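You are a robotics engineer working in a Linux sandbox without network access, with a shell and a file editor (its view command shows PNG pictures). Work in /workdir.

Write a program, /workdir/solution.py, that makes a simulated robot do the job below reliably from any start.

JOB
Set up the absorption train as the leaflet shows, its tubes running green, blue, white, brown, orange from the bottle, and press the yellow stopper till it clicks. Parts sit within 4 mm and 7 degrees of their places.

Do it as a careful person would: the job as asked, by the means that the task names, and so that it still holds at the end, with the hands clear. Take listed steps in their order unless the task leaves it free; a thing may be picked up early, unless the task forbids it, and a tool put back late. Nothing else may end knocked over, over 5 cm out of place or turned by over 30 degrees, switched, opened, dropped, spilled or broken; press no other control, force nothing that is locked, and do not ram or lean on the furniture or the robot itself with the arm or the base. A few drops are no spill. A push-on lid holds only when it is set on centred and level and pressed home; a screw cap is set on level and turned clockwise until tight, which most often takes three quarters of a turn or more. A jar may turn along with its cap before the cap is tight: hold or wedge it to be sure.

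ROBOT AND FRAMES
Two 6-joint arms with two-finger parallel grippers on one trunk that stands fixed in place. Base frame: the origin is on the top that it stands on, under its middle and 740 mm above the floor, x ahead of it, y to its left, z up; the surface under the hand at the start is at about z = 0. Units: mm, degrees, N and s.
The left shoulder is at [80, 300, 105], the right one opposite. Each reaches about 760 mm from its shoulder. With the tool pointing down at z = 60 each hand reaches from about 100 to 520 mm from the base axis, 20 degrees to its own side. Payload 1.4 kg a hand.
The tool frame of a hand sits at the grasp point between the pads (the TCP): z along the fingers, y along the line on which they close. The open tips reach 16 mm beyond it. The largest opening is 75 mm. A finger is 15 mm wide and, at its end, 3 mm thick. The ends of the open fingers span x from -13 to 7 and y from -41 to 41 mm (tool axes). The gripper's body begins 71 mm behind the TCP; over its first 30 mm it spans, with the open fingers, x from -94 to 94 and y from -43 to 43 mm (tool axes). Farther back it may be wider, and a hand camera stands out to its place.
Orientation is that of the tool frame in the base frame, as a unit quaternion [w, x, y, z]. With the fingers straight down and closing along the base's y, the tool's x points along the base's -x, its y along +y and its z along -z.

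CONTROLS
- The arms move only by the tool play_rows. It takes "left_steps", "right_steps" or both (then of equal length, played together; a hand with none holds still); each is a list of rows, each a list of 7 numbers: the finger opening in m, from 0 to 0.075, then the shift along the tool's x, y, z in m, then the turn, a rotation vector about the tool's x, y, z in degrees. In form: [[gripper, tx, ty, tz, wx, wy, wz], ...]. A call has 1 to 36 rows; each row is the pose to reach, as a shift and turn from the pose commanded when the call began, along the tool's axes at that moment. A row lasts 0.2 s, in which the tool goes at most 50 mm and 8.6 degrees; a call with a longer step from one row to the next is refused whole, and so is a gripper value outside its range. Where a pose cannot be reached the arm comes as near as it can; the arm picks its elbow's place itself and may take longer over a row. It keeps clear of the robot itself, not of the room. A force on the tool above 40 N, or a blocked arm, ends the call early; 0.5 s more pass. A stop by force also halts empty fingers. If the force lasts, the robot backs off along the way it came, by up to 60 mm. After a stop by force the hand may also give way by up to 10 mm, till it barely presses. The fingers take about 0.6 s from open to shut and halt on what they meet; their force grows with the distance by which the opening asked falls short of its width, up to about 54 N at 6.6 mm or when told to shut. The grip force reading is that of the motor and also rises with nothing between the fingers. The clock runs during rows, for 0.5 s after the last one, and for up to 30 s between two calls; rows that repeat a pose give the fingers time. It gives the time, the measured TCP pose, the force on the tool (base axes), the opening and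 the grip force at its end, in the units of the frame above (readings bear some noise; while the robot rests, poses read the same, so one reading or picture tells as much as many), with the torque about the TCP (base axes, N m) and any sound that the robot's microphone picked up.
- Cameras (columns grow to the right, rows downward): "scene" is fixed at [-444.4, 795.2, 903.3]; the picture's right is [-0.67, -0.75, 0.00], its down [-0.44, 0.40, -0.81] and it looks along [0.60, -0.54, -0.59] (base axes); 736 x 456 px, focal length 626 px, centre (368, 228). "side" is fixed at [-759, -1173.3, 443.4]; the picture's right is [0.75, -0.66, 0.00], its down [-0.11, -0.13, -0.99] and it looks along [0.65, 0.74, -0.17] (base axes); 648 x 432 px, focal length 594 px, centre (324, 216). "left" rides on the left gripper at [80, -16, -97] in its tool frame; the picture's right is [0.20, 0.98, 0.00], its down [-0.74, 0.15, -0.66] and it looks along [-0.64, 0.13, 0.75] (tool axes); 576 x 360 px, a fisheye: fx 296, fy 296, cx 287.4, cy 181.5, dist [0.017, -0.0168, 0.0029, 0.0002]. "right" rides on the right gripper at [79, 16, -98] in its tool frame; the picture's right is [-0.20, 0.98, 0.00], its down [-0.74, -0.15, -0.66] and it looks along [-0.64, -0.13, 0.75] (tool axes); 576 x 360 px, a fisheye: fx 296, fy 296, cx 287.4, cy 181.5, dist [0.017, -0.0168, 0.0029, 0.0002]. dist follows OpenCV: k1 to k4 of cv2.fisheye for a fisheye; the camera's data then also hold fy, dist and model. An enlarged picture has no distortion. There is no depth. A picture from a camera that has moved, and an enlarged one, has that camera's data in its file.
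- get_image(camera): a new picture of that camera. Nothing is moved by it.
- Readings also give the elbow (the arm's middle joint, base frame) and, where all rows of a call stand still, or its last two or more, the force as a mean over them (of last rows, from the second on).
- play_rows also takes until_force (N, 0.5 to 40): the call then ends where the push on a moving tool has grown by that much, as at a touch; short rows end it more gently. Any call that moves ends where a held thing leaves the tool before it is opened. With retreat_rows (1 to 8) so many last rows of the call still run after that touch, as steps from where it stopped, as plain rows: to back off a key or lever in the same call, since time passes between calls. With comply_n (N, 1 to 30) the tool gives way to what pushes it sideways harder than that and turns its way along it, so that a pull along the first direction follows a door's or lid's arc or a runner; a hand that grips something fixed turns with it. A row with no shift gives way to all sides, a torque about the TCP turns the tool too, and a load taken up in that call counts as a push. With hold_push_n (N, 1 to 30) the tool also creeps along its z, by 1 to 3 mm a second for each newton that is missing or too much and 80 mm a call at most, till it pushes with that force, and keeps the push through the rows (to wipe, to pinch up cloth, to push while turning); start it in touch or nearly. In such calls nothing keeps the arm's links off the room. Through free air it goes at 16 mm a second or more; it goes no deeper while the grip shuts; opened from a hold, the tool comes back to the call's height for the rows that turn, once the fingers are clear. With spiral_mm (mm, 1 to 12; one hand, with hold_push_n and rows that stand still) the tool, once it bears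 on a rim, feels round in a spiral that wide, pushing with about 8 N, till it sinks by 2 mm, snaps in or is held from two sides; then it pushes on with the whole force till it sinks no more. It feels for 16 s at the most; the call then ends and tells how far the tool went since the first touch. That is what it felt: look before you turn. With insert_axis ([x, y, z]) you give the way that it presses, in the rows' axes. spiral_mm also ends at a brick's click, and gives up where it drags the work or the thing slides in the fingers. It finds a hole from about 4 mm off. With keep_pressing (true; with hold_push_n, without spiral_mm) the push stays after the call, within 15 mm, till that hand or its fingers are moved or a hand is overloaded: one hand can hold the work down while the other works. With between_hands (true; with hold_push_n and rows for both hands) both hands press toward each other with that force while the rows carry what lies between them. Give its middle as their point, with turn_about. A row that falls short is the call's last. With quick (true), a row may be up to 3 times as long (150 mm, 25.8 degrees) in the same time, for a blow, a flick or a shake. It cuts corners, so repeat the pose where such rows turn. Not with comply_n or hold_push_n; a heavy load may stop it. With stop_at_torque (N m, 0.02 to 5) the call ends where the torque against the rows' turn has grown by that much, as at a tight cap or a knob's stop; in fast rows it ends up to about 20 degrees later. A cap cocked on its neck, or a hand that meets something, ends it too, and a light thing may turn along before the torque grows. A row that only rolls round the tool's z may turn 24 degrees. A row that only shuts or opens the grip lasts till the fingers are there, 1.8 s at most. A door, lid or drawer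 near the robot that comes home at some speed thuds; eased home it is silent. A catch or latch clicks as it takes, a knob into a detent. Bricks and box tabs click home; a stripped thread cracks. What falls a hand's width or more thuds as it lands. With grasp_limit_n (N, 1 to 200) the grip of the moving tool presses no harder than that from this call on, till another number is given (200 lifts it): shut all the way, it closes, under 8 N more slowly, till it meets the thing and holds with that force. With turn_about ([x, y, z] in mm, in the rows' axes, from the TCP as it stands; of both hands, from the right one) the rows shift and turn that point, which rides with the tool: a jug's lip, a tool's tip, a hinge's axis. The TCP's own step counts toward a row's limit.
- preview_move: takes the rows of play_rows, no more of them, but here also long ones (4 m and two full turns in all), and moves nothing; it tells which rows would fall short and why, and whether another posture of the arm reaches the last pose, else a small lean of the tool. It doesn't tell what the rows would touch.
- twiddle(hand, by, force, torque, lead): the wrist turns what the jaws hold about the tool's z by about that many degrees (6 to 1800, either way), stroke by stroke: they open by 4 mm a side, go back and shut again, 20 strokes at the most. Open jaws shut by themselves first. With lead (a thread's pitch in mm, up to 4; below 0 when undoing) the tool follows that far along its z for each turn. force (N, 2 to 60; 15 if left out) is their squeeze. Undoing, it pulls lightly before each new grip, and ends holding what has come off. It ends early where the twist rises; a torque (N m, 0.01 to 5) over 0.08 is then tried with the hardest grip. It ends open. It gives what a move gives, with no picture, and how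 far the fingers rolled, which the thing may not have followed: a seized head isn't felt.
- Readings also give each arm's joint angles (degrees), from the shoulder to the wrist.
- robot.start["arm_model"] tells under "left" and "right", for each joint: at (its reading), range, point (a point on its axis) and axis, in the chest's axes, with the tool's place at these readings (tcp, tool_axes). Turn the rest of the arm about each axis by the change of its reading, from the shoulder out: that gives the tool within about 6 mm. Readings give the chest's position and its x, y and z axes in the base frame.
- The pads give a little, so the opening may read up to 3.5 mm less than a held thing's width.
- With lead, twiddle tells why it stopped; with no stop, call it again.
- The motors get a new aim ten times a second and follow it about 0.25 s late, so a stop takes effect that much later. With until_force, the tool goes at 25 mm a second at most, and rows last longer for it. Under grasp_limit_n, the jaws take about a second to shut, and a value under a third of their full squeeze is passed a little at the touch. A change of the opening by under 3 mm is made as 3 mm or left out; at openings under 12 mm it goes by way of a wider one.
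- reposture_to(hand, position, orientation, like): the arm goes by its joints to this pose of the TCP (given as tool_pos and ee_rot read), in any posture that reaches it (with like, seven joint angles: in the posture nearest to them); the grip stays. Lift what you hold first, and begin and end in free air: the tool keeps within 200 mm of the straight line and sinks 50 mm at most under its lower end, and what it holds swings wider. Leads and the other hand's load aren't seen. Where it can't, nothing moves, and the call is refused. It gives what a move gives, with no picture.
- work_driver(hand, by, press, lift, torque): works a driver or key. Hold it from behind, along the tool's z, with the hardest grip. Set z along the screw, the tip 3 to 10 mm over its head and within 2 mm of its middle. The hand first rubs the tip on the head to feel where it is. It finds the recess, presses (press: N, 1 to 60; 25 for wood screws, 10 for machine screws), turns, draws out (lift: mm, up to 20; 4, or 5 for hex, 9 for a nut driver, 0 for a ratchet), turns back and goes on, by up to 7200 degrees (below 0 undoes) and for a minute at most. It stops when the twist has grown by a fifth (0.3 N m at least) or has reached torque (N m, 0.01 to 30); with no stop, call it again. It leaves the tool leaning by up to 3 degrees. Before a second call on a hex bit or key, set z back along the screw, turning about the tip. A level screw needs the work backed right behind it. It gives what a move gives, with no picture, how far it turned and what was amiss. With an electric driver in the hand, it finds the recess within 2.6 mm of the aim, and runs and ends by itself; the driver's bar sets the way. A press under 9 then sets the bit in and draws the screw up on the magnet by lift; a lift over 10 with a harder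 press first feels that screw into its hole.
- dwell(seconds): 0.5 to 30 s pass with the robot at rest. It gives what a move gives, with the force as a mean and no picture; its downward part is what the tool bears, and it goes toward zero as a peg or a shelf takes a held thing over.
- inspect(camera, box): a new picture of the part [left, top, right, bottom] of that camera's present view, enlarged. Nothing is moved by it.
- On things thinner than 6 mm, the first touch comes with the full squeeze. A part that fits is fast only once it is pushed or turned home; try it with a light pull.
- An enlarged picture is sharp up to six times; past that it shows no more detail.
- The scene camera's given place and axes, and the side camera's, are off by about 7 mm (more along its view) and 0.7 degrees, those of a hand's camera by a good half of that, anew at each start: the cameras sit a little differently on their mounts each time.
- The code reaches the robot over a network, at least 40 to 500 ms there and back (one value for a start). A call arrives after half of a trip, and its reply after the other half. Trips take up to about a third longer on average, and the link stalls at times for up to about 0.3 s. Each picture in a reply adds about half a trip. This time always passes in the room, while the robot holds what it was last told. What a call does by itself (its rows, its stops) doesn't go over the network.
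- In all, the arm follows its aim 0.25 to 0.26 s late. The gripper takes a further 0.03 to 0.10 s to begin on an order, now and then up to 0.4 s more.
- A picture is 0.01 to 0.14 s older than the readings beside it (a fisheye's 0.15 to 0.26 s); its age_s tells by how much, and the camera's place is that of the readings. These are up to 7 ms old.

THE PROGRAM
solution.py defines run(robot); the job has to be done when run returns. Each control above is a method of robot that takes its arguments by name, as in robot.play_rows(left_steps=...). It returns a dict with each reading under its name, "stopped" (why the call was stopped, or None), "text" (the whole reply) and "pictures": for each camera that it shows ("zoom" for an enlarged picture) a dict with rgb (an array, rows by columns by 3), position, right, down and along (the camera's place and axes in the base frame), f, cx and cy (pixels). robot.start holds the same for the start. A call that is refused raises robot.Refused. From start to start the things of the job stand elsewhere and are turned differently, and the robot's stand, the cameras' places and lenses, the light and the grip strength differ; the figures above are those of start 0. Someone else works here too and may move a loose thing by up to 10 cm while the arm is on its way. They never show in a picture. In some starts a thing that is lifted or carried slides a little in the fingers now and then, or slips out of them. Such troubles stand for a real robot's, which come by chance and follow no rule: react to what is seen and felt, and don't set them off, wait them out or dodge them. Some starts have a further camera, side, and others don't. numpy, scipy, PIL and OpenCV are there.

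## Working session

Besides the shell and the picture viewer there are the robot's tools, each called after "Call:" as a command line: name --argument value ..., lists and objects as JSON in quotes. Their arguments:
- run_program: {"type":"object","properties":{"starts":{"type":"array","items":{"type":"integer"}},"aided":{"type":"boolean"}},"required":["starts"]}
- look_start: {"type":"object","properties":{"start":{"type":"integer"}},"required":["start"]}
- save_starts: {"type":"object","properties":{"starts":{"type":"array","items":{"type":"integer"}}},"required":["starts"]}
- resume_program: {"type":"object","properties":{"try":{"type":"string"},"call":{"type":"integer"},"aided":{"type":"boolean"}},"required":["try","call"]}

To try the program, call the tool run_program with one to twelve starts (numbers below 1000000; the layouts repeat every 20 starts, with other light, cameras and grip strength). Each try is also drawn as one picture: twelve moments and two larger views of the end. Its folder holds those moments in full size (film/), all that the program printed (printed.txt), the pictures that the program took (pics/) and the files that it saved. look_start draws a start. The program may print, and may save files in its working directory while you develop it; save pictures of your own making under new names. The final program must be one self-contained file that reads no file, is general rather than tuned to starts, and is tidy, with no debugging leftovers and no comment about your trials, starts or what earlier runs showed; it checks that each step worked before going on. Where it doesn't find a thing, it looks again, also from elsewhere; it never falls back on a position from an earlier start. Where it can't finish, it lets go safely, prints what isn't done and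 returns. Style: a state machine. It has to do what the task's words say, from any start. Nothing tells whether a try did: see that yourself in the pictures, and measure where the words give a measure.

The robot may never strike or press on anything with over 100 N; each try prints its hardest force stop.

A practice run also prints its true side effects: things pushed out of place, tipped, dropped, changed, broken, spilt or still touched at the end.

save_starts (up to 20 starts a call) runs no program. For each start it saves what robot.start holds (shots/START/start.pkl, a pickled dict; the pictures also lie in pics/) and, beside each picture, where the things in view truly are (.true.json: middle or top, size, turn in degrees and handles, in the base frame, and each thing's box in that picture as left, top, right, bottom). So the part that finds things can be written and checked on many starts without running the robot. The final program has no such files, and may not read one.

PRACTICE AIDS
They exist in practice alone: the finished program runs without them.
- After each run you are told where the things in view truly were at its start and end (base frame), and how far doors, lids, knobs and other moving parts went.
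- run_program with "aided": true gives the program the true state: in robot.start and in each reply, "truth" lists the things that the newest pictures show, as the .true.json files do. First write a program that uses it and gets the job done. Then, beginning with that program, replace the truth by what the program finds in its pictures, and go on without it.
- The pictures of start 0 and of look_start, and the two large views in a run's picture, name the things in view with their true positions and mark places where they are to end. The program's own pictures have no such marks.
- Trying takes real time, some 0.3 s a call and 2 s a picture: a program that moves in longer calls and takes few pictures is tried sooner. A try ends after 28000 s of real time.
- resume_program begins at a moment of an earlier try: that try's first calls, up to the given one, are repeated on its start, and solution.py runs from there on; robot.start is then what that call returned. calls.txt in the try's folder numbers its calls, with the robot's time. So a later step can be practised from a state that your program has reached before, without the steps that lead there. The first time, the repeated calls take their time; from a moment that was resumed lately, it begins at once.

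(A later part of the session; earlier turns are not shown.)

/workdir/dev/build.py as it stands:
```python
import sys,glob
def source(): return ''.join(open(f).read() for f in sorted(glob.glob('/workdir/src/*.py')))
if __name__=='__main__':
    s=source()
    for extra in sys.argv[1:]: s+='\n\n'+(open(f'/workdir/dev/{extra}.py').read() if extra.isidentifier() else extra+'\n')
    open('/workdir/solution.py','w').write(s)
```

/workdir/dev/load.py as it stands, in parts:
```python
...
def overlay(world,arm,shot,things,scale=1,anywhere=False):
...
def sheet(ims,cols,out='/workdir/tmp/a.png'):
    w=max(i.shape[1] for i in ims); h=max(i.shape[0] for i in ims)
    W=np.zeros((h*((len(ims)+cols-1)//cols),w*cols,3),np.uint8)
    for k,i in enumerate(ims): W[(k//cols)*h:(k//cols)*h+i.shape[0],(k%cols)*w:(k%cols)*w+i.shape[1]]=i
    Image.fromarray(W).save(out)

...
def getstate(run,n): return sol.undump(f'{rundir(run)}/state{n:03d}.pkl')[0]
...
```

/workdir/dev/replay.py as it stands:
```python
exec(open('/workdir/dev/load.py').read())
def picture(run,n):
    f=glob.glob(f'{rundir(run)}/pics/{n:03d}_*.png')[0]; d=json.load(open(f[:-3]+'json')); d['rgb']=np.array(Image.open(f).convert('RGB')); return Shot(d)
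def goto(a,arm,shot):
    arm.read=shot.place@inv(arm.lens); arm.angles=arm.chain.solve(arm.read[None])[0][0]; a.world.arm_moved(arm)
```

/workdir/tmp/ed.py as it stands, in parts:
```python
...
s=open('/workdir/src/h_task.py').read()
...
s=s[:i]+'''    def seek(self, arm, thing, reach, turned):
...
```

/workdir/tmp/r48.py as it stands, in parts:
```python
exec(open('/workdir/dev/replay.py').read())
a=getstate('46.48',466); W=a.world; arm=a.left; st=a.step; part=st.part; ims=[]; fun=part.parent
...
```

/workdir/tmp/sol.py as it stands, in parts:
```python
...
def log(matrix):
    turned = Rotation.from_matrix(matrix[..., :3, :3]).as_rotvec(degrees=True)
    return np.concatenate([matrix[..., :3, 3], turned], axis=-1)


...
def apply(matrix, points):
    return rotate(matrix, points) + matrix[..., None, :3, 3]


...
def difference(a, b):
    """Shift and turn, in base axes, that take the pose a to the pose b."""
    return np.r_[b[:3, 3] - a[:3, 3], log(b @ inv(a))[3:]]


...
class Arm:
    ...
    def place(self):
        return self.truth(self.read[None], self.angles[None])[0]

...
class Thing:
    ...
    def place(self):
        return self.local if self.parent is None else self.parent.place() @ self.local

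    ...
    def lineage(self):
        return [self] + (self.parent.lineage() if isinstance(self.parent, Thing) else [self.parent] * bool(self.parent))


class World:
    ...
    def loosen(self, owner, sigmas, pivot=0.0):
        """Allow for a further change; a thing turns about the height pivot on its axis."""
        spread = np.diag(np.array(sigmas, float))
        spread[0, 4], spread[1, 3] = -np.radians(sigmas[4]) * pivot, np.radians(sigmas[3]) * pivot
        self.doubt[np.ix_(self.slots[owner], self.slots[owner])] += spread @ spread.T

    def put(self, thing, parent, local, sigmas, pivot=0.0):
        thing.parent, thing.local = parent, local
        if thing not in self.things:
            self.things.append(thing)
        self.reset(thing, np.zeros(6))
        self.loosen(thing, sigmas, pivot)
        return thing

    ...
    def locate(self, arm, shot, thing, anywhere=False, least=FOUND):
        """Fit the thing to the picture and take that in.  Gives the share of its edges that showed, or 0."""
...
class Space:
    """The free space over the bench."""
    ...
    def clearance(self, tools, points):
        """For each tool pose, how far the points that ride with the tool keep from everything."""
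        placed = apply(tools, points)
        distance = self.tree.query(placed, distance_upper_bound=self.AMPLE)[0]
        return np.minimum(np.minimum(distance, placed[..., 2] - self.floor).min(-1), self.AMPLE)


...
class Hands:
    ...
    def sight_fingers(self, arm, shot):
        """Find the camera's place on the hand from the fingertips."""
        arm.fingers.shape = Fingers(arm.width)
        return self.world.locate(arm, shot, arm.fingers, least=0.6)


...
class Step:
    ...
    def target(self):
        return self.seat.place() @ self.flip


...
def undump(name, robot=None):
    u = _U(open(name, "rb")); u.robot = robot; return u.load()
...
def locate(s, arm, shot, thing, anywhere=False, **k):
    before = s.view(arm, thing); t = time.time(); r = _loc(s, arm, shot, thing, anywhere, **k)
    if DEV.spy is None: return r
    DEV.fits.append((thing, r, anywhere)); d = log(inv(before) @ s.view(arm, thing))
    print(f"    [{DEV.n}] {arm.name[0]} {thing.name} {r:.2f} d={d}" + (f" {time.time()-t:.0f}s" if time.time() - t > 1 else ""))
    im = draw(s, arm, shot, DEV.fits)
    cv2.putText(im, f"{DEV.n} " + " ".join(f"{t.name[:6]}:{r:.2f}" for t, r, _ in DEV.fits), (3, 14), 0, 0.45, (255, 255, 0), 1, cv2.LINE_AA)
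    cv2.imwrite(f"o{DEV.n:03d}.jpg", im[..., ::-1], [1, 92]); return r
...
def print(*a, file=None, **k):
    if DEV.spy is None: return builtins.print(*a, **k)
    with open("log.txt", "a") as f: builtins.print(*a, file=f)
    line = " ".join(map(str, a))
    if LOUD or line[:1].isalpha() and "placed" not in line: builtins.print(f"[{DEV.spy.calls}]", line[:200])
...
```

View /workdir/tmp/a.png

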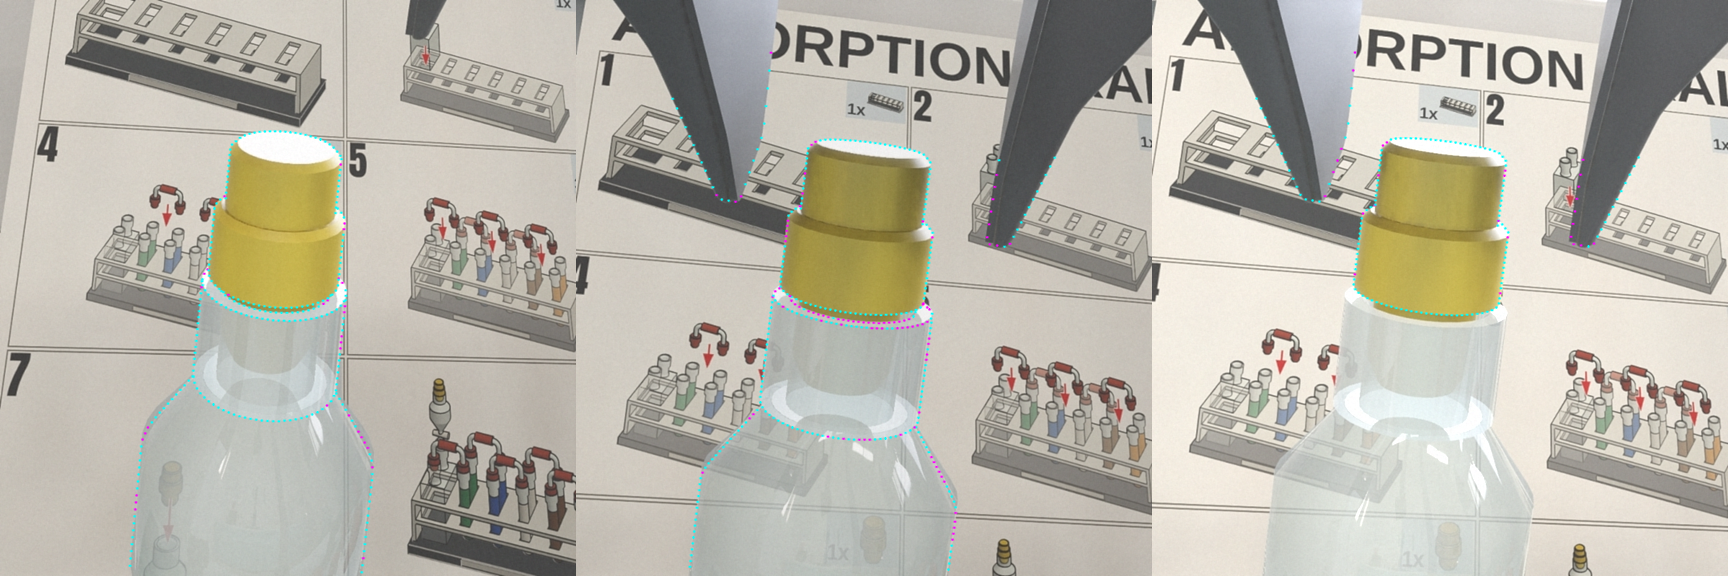

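```bash
cd /workdir && cat > tmp/r44.py <<'E'
exec(open('/workdir/dev/replay.py').read())
ims=[]
for rep in range(4):
    a=getstate('46.44',84); W=a.world; arm=a.left; st=a.step; part=st.part
    def see(n,things):
        sh=picture('45.44',n); goto(a,arm,sh); t0=time.process_time(); r=[W.locate(arm,sh,t) for t in things]
        if n>100 and (rep==0 or n>106):
            print(n,np.array(r),'in hand',log(inv(H0)@part.local), 'to seat',difference(st.target(),part.place()),'%.1fs'%(time.process_time()-t0))
            if n==109 and rep<3: ims.append(overlay(W,arm,sh,things,2)[144:720,300:876])
        return sh
    see(93,part.lineage()[::-1]); sh=see(96,[part]); arm.width=37; a.hands.sight_fingers(arm,sh)
    H0=inv(arm.place())@part.place(); W.put(part,arm,H0,[1.2,1.2,1.2,2,2,2],113); arm.width=19.4
    see(102,[part])
    for n in (106,109):
        W.loosen(part,[.3,.3,.3,.5,.5,.5],113); see(n,[a.rack,part])
sheet(ims,3)
E
python3 tmp/r44.py;  for r in runs/037_* runs/044_* runs/046_*; do awk '/== grasp stopper/{p=1} p&&/grasp_limit/{for(i=1;i<NF;i++) if($i=="w") printf "%s ", $(i+1); p=0}' $r/log.txt; echo -n "| "; done
```

```text
102 [0.8] in hand [ 0.68 -0.37  1.15  0.21 -0.5   1.38] to seat [ 80.91 201.84  46.93  -1.46   1.72   2.73] 0.6s
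106 [0.83 0.74] in hand [ 0.97 -0.37  1.19  0.3  -0.71  1.58] to seat [-15.42  31.48  88.35  -2.17  -1.83   0.19] 0.2s
109 [0.79 0.63] in hand [-30.38 -17.69   4.11  -8.22  15.02   0.03] to seat [-14.59  31.26  88.45  14.94   7.52  -1.43] 0.3s
109 [0.79 0.63] in hand [-30.33 -17.64   4.11  -8.18  14.96   0.04] to seat [-14.55  31.22  88.46  14.88   7.49  -1.42] 0.3s
109 [0.79 0.63] in hand [-30.35 -17.65   4.12  -8.19  14.97   0.04] to seat [-14.57  31.23  88.47  14.89   7.49  -1.42] 0.3s
109 [0.79 0.63] in hand [-30.32 -17.63   4.12  -8.17  14.95   0.03] to seat [-14.54  31.2   88.45  14.87   7.47  -1.42] 0.3s
17.3 17.3 | 17.2 17.0 | 17.1 16.7 | 17.3 17.3 | 17.3 17.0 | 17.2 17.2 | 17.4 14.4 | 17.4 17.3 | 17.4 17.4 | 17.5 17.2 | 17.6 17.4 | 17.2 17.2 | 17.5 17.0 | 17.4 14.6 | 17.3 17.3 | 17.6 17.3 | 17.2 17.6 | 16.9 17.5 | 17.4 17.2 | 17.2 17.2 | 17.2 16.8 | 17.3 17.3 | 
```

View /workdir/tmp/a.png

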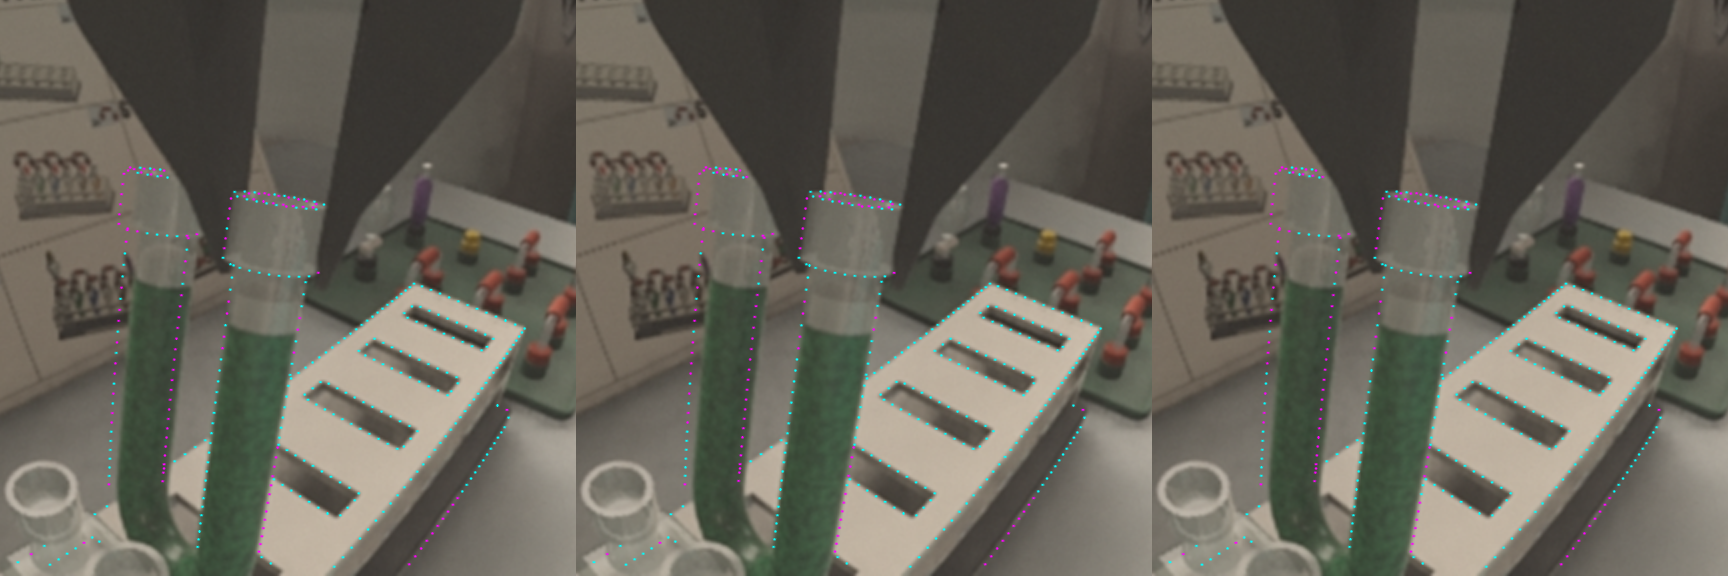

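```bash
cd /workdir && cat > tmp/clear.py <<'E'
exec(open('/workdir/dev/load.py').read())
import re
leads=[]
for run in sorted(glob.glob('/workdir/runs/044_*')+glob.glob('/workdir/runs/037_*')+glob.glob('/workdir/runs/046_*')):
    out=[]; txt=open(run+'/log.txt').read()
    for m in re.finditer(r'== insert (.*) call (\d+)',txt):
        a,_=undump(f'{run}/state{int(m[2]):03d}.pkl'); s=a.step
        c=Space(a.world).clearance(a.arm.place()[None],apply(s.part.local,s.part.shape.skin))[0]
        out.append(f'{m[1][0]}{c:.0f}')
    for f in glob.glob(run+'/state*.pkl')[::2]: leads.append(undump(f)[0].arm.lead)
    print(run[-11:],' '.join(out))
L=np.array(leads); print(np.percentile(L,[0,0.5,5,50,95,99.5,100],axis=0))
E
python3 tmp/clear.py
```

```text
037_start24 b16 g3 b14 w0 b17 o1 g15 w15 b9 b15 b15 g15 f18 s16
037_start25 b14 g1 b16 w1 b1 o1 g15 w14 b15 b15 b17 g16 f17 s17
037_start26 b16 b9 g17 b17 w2 b17 o10 g17 w17 b17 b18 b17 g20 f15 s21 s15
037_start27 b14 g18 b17 w9 b16 o20 g18 w20 b9 b19 b19 g20 f17 s20
037_start28 b16 g2 b4 w1 b1 o1 g16 w15 b19 b15 b17 g17 f19 s17
037_start29 b15 g17 b17 w8 b16 o17 g13 w17 b17 b17 b20 g20 f15 s21
037_start30 b17 g2 b18 w1 b18 o1 g17 w19 b17 b17 b17 g17 f12 s18
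037_start31 b17 g16 b16 w4 b15 o12 g18 w15 b17 b18 b21 g19 f15 s19 s15
037_start36 b17 g16 b15 w2 b14 o15 g16 g19 w11 b17 b12 b13 g17 f17 s16
037_start39 b17 b14 g1 b18 w2 b18 o7 g18 w15 b12 b16 b16 g18 f9 s12
044_start33 b15 g1 b16 w1 b22 o1 g17 w13 b20 b17 b19 g18 f13 s17
044_start34 b15 g15 b13 w1 b11 o5 g15 w16 b18 b13 b16 g16 f19 s16
044_start35 b13 g3 b15 w1 b13 o1 g15 w18 b16 b19 b17 g19 f16 s19
044_start37 b15 g1 b16 w1 b1 o1 g18 w16 b15 b17 b18 g16 f17 s19
044_start38 b17 g15 b17 w1 b15 o4 g12 w16 b17 b18 b19 g17 f16 s18
044_start40 b17 g16 b16 w1 b21 o2 g21 w22 b18 b15 b18 g17 f22 s22
044_start41 b19 g1 b18 w1 b15 o1 g18 w19 b18 b15 b16 g18 f18 s18
044_start42 b16 g18 b13 w1 b15 o4 g16 w17 b20 b15 b15 g18 f17 s18
044_start43 b15 g17 b16 w4 b16 o9 g17 w13 b17 b19 b18 g18 f18 f22 s17
046_start44 b14 g3 b18 w1 w1 b16 o1 g17 w14 b17 b15 b18 g16 f16 s17
046_start48 b14 g1 b3 w1 b0 o1 g9 w15 b18 b15 b17 g19 f16 s16
046_start51 b18 g16 b16 b19 w3 b15 o12 g17 w18 b15 b17 b18 g17 f16 s16
[[-2.89 -3.65 -5.95 -1.4  -1.17 -0.45]
 [-1.77 -2.22 -3.84 -0.93 -0.79 -0.38]
 [-0.89 -1.29 -1.94 -0.45 -0.53 -0.23]
 [ 0.22  0.    0.25 -0.01 -0.01  0.  ]
 [ 1.57  1.24  3.87  0.48  0.25  0.22]
 [ 2.36  2.3   6.1   1.13  0.52  0.39]
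 [ 3.53  6.52  8.86  1.8   1.27  0.52]]
```

```bash
cd /workdir && ls src dev tmp | head -100 && wc -l src/*.py && cat src/a_geometry.py src/b_shapes.py
```

```text
dev:
base.py
build.py
dry.py
events.py
exp.py
kin.py
lay.py
load.py
m.py
mont.py
p.py
replay.py
shares.py
sub.py
tail.py
vis.py

src:
a_geometry.py
b_shapes.py
c_vision.py
d_arm.py
e_world.py
f_planning.py
g_motion.py
h_task.py

tmp:
a.png
b.png
b1.py
b2.py
b3.py
b4.py
c1.py
cam2.pkl
cam3.pkl
cand.py
clear.py
d
e1.py
e2.py
e3.py
e4.py
e5.py
ed.py
f1.py
f2.py
f3.py
f4.py
f5.py
f_bak.py
hid.py
m1.py
m2.py
m3.py
m4.py
m5.py
m6.py
m7.py
m8.py
m9.py
p1.py
p2.py
pred_cam.pkl
pv.py
q1.py
q2.py
r1.py
r44.py
r48.py
r51.py
reach.py
scenes0.png
scenes1.png
sol.py
src_v1
src_v2
src_v3
src_v4
src_v5
src_v6
t.py
t1.py
true_cam.pkl
v1.py
vp.py
ws.py
  101 src/a_geometry.py
  225 src/b_shapes.py
  146 src/c_vision.py
  133 src/d_arm.py
  169 src/e_world.py
  193 src/f_planning.py
  123 src/g_motion.py
  451 src/h_task.py
 1541 total
"""Set up the absorption train as the leaflet shows.

The arms' readings are some millimetres and degrees off, so all fine work is
done by sight.  Edge models of the kit are fitted to the hand cameras'
pictures, and one Kalman filter holds the places of all things together with
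the errors of both arms.  A state machine takes the parts one by one:
look, grasp, carry, align, insert, release, check.

Units are mm, degrees and N.  Poses are 4 x 4 matrices.
"""
import contextlib
import enum
import functools
import itertools

import cv2
import numpy as np
from numpy.linalg import inv, norm
from scipy.linalg import block_diag
from scipy.spatial import ConvexHull, cKDTree
from scipy.spatial.transform import Rotation

RANDOM = np.random.default_rng(0)
UP = np.array([0.0, 0.0, 1.0])


# ----------------------------------------------------------------- geometry

def pose(rotation, position):
    matrix = np.eye(4)
    matrix[:3, :3] = Rotation.from_matrix(rotation).as_matrix()
    matrix[:3, 3] = position
    return matrix


def exp(steps):
    """Pose (or poses) from a shift and a rotation vector."""
    steps = np.asarray(steps, float)
    matrix = np.zeros(steps.shape[:-1] + (4, 4))
    matrix[..., :3, :3] = Rotation.from_rotvec(steps[..., 3:], degrees=True).as_matrix()
    matrix[..., :3, 3] = steps[..., :3]
    matrix[..., 3, 3] = 1
    return matrix


def log(matrix):
    turned = Rotation.from_matrix(matrix[..., :3, :3]).as_rotvec(degrees=True)
    return np.concatenate([matrix[..., :3, 3], turned], axis=-1)


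def shift(x=0.0, y=0.0, z=0.0):
    return exp([x, y, z, 0, 0, 0])


def turn(x=0.0, y=0.0, z=0.0):
    return exp([0, 0, 0, x, y, z])


def rotate(matrix, vectors):
    return vectors @ np.swapaxes(matrix[..., :3, :3], -1, -2)


def apply(matrix, points):
    return rotate(matrix, points) + matrix[..., None, :3, 3]


def unit(vectors):
    return vectors / (norm(vectors, axis=-1, keepdims=True) + 1e-9)


def angle(a, b):
    return np.degrees(np.arccos(np.clip(unit(a) @ unit(b), -1, 1)))


def heading(vector):
    return np.degrees(np.arctan2(vector[1], vector[0]))


def difference(a, b):
    """Shift and turn, in base axes, that take the pose a to the pose b."""
    return np.r_[b[:3, 3] - a[:3, 3], log(b @ inv(a))[3:]]


def displaced(matrix, step):
    """The pose moved by a shift and a turn in base axes."""
    return pose(exp(step)[:3, :3] @ matrix[:3, :3], matrix[:3, 3] + step[:3])


def between(a, b, stride, swing, ease=0):
    """Poses on the straight way from a to b, without a; ease more of them make the ends gentle."""
    step = log(inv(a) @ b)
    count = int(max(norm(step[:3]) / stride, norm(step[3:]) / swing)) + 1
    done = (np.arange(1, count + ease + 1)[:, None] - np.arange(ease + 1)).clip(0, count)
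    return a @ exp(done.mean(1, keepdims=True) / count * step)


def pointing(azimuth, tilt):
    """The tool leaning from straight down toward an azimuth, its fingers closing level."""
    return turn(z=azimuth) @ turn(y=180 - tilt)


# ------------------------------------------------------- models of the things

# What grows across an edge toward its inner side, as weights of red, green and blue.
ANY = (0.0, 0.0, 0.0)
LIGHT = (0.58, 0.58, 0.58)
DARK = (-0.58, -0.58, -0.58)
RED = (0.8, -0.5, -0.3)

ROUND = 32
PITCH = 50.0            # from slot to slot in the rack, and from plug to plug on a bridge
NECK = 19.0             # from the middle of a tube or the bottle to either socket
HEIGHT = 120.0          # of a tube and of the bottle
PLUG = 12.0             # how far a plug goes into a socket
RACK_FLOOR, RACK_TOP = 17.0, 81.0
RACK_LEDGE = 34.0       # height of the lower guide plate over the floor of the rack
TRAY_FLOOR, STAND_TOP, CUP_TOP = 4.0, 53.5, 17.0
STAND_SLOTS = [shift(46.0 * i, 0, TRAY_FLOOR) for i in range(-2, 3)]
BRIDGE_CUPS = [(58, -85), (58, -25), (-58, -85), (-58, -25), (-58, 35)]
GUARD_CUP, FUNNEL_CUP, STOPPER_CUP = (50, 95), (-50, 95), (58, 35)


def circle(radius, z, x=0.0, y=0.0):
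    around = np.arange(ROUND) * 2 * np.pi / ROUND
    return np.c_[x + radius * np.cos(around), y + radius * np.sin(around), np.full(ROUND, z)]


def rectangle(length, width, z, x=0.0, y=0.0):
    corners = np.array([(-1, -1, 0), (1, -1, 0), (1, 1, 0), (-1, 1, 0)])
    return corners * (length / 2, width / 2, 0) + (x, y, z)


class Piece:
    """A convex solid.  With a cue its outline is an edge to look for, except between seam points."""

    def __init__(self, points, cue=None, seams=None, hides=True):
        self.points = np.asarray(points, float)
        self.cue, self.hides = cue, hides
        self.seams = np.zeros(len(self.points), int) if seams is None else seams
        self.centre = (self.points.max(0) + self.points.min(0)) / 2
        self.radius = norm(self.points - self.centre, axis=1).max()
        self.planes = np.unique(ConvexHull(self.points).equations.round(3), axis=0)

    def outline(self, eye):
        """The outline seen from the eye, counter-clockwise, as starts and ends of segments."""
        along = unit(self.centre - eye)
        right = unit(np.cross(along, (0.013, 0.021, 1)))
        seen = (self.points - eye) @ np.c_[right, np.cross(right, along), along]
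        if seen[:, 2].min() < 5:
            return np.zeros((0, 3)), np.zeros((0, 3))
        first = cv2.convexHull(np.float32(1000 * seen[:, :2] / seen[:, 2:]), returnPoints=False)[:, 0]
        second = np.roll(first, -1)
        real = (self.seams[first] == 0) | (self.seams[first] != self.seams[second])
        return self.points[first[real]], self.points[second[real]]

    def blocks(self, eye, points):
        """For each point, whether the piece lies between it and the eye."""
        height = self.planes[:, :3] @ eye + self.planes[:, 3] + 0.1
        rate = (points - eye) @ self.planes[:, :3].T
        crossing = -height / np.where(np.abs(rate) < 1e-9, 1e-9, rate)
        enters = np.where(rate < 0, crossing, 0).max(1)
        leaves = np.where(rate >= 0, crossing, 1).min(1)
        return enters < np.minimum(leaves, 0.997)


def lathe(profile, cue=None, x=0.0, y=0.0, place=np.eye(4), seams=(), hides=True):
    """A convex turned solid from (height, radius) pairs; seams are rings that show no edge."""
    points = np.vstack([circle(radius, z, x, y) for z, radius in profile])
    marks = np.repeat([i + 1 if i in seams else 0 for i in range(len(profile))], ROUND)
    return Piece(apply(place, points), cue, marks, hides)


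def block(length, width, low, high, cue=None, x=0.0, y=0.0, corner=0.0, bevel=0.0, hides=True):
    """A box with rounded upright corners and bevelled top and bottom."""
    layers = [(low, bevel), (low + 0.3 * bevel, 0.3 * bevel), (low + bevel, 0),
              (high - bevel, 0), (high - 0.3 * bevel, 0.3 * bevel), (high, bevel)]
    points = [circle(corner - inset, z, cx, cy)[::2] for z, inset in layers
              for cx, cy, _ in rectangle(length - 2 * corner, width - 2 * corner, 0, x, y)]
    points = np.unique(np.vstack(points).round(3), axis=0)
    return Piece(points[ConvexHull(points).vertices], cue, hides=hides)


def cover(pieces, gap):
    """Points that cover the surfaces of the pieces, about a gap apart."""
    found = []
    for piece in pieces:
        for corners in piece.points[ConvexHull(piece.points).simplices]:
            n = int(1.5 * norm(corners - np.roll(corners, 1, 0), axis=1).max() / gap) + 1
            i, j = np.triu_indices(n + 1)
            found.append(np.c_[i, j - i, n - j] / n @ corners)
    found = np.vstack(found)
    found = found[np.argsort(-norm(found - found.mean(0), axis=1))]
    return found[np.unique(np.floor(found / gap) @ (1, 1e3, 1e6), return_index=True)[1]]


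class Shape:
    """Convex pieces, and closed level lines (with their cues) that show from above."""

    def __init__(self, pieces, lines=()):
        self.pieces, self.lines = list(pieces), list(lines)

    def __add__(self, other):
        return Shape(self.pieces + other.pieces, self.lines + other.lines)

    def edges(self, eye, spacing):
        """Rows of point, direction and cue along the edges, an angle of spacing (rad) apart."""
        runs = [(*piece.outline(eye), piece.cue) for piece in self.pieces if piece.cue]
        runs += [(line, np.roll(line, -1, 0), cue) for line, cue in self.lines if eye[2] > line[0, 2] + 8]
        rows = [np.zeros((0, 9))]
        for start, end, cue in runs:
            reach = np.r_[0, np.cumsum(norm(unit(end - eye) - unit(start - eye), axis=1))]
            marks = np.arange(spacing / 2, reach[-1], spacing)
            i = np.searchsorted(reach, marks) - 1
            share = (marks - reach[i]) / (reach[i + 1] - reach[i])
            step = end[i] - start[i]
            rows.append(np.c_[start[i] + share[:, None] * step, unit(step), np.tile(cue, (len(i), 1))])
        return np.vstack(rows)

    def skin(self):
        return cover(self.pieces, 5)


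def socket(top, y=0.0):
    return Shape([lathe([(top - 14, 10.5), (top, 10.5)], ANY, y=y, seams=[1])],
                 [(circle(10.5, top, y=y), LIGHT), (circle(8.3, top, y=y), DARK)])


def plug(cue, x=0.0):
    return Shape([lathe([(0, 5.45), (3, 6.65), (PLUG, 6.65)], cue, x, seams=[2]),
                  lathe([(PLUG, 9.45), (21.15, 9.45), (22, 8.6)], cue, x)])


def tube_shape():
    limbs = [lathe([(27, 8), (106, 8)], ANY, y=y, seams=[0, 1]) for y in (-NECK, NECK)]
    bend = Piece([point for a in range(0, 181, 30)
                  for point in apply(shift(z=27) @ turn(x=-a), circle(8, 0, y=NECK)[::4])])
    return Shape(limbs + [bend]) + socket(HEIGHT, -NECK) + socket(HEIGHT, NECK)


def bottle_shape():
    body = block(40.3, 62.4, 0, 86.5, ANY, corner=5.3, bevel=3.3, hides=False)
    filling = block(34, 56, 2.5, 18.6, LIGHT, corner=4, bevel=3)
    necks = [lathe([(92, 8.6), (106, 8.6)], ANY, y=y, seams=[0, 1], hides=False) for y in (-NECK, NECK)]
    return Shape([body, filling] + necks) + socket(HEIGHT, -NECK) + socket(HEIGHT, NECK)


def bridge_shape():
    sleeve = lathe([(-15, 6.45), (15, 6.45)], RED, place=shift(z=44.1) @ turn(y=90))
    legs = [Piece(np.vstack([circle(4, 34, x), circle(4, 40, x), circle(4, 48, 0.7 * x)]))
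            for x in (-PITCH / 2, PITCH / 2)]
    legs += [lathe([(22, 4), (34, 4)], ANY, x, seams=[0, 1]) for x in (-PITCH / 2, PITCH / 2)]
    return Shape([sleeve] + legs) + plug(RED, -PITCH / 2) + plug(RED, PITCH / 2)


def funnel_shape():
    bulb = lathe([(40, 4), (62, 17), (78.7, 17), (88, 10.7)], ANY, seams=[0, 3])
    cock = lathe([(-13.3, 4.1), (13.3, 4.1)], ANY, place=shift(z=33) @ turn(y=90))
    return Shape([bulb, cock, lathe([(22, 4), (40, 4)])]) + plug(DARK) + socket(104)


def guard_shape():
    return Shape([lathe([(22, 5.6), (30, 8.8), (70, 8.8), (76, 4.1)], ANY, seams=[0]),
                  lathe([(76, 3.4), (88, 3.4)], ANY, seams=[0])]) + plug(DARK)


def stopper_shape():
    return Shape([lathe([(22, 8), (30.2, 8), (31, 7.2)], ANY, seams=[0])]) + plug(ANY)


def rack_shape():
    holes = [rectangle(41.2, 63.4, RACK_TOP, -2.5 * PITCH)]
    holes += [rectangle(17, 55, RACK_TOP, (i - 1.5) * PITCH) for i in range(5)]
    return Shape([block(315.8, 79.8, RACK_FLOOR, RACK_TOP), block(324, 100, 0, 15, DARK, corner=2, bevel=1.5)],
                 [(hole, DARK) for hole in holes] + [(rectangle(315.8, 79.8, RACK_TOP), LIGHT)])


def stand_shape():
    holes = [(rectangle(18.3, 56.5, STAND_TOP, slot[0, 3]), ANY) for slot in STAND_SLOTS]
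    return Shape([block(225, 80, TRAY_FLOOR, STAND_TOP),
                  block(250.4, 260.6, 0, 9, DARK, y=-50, corner=12, bevel=2, hides=False)],
                 holes + [(rectangle(225.4, 80.4, STAND_TOP), ANY)])


def tray_shape():
    spots = [(x + side * PITCH / 2, y) for x, y in BRIDGE_CUPS for side in (-1, 1)]
    spots += [GUARD_CUP, FUNNEL_CUP, STOPPER_CUP]
    cups = [lathe([(TRAY_FLOOR, 11), (CUP_TOP, 11)], DARK, x, y, seams=[1]) for x, y in spots]
    return Shape(cups + [block(250, 260, 0, 9, DARK, corner=12, bevel=2, hides=False)])


TUBE, BOTTLE, BRIDGE = tube_shape(), bottle_shape(), bridge_shape()
FUNNEL, GUARD, STOPPER = funnel_shape(), guard_shape(), stopper_shape()
RACK, STAND, TRAY = rack_shape(), stand_shape(), tray_shape()
SOFT = (TUBE, BRIDGE)   # these are gripped by their rubber, and look a few per cent thinner while held

# A finger as (x, thickness, z) in tool axes, from its tip back.
FINGER = [[(6, 2.8, 15), (-6.1, 2.8, 15), (6.1, 6.3, -5), (-23, 6.3, -5)],
          [(6.1, 6.3, -5), (-23, 6.3, -5), (9, 24, -62), (-62, 10, -62)]]
HAND_BODY = [block(70, 96, -95, -71, x=-10), lathe([(-200, 33), (-92, 33)]), block(80, 70, -215, -135, x=-45)]


class Fingers(Shape):
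    """A hand at a given opening.  The fingertips' edges tie its camera to the tool."""

    def __init__(self, opening):
        self.half = opening / 2
        super().__init__(Piece([(x, side * (self.half + y), z) for x, thick, z in part for y in (0, thick)])
                         for part in FINGER for side in (-1, 1))

    def edges(self, eye, spacing):
        corners = np.array([(6.1, 6.3, -5), (6, 2.8, 15), (6, 0, 15), (-6.1, 0, 15), (-31.7, 0.7, -15)])
        rows = []
        for side in (-1, 1):
            line = (corners + (0, self.half, 0)) * (1, side, 1)
            for start, end, count in zip(line, line[1:], (12, 3, 6, 16)):
                points = start + (np.arange(count)[:, None] + 0.5) / count * (end - start)
                rows.append(np.c_[points, np.tile(np.r_[side * unit(end - start), DARK], (count, 1))])
        return np.vstack(rows)


FINGER_SKIN, BODY_SKIN = cover(Fingers(0).pieces[1::2], 5), cover(HAND_BODY, 14)
CAMERA_SKIN = cover([lathe([(-22, 14), (3, 14)])], 7)
TRUNK_SKIN = cover([lathe([(0, 50), (500, 35)])] + [lathe([(0, 50), (110, 50)], x=60, y=y) for y in (-300, 300)], 10)
```

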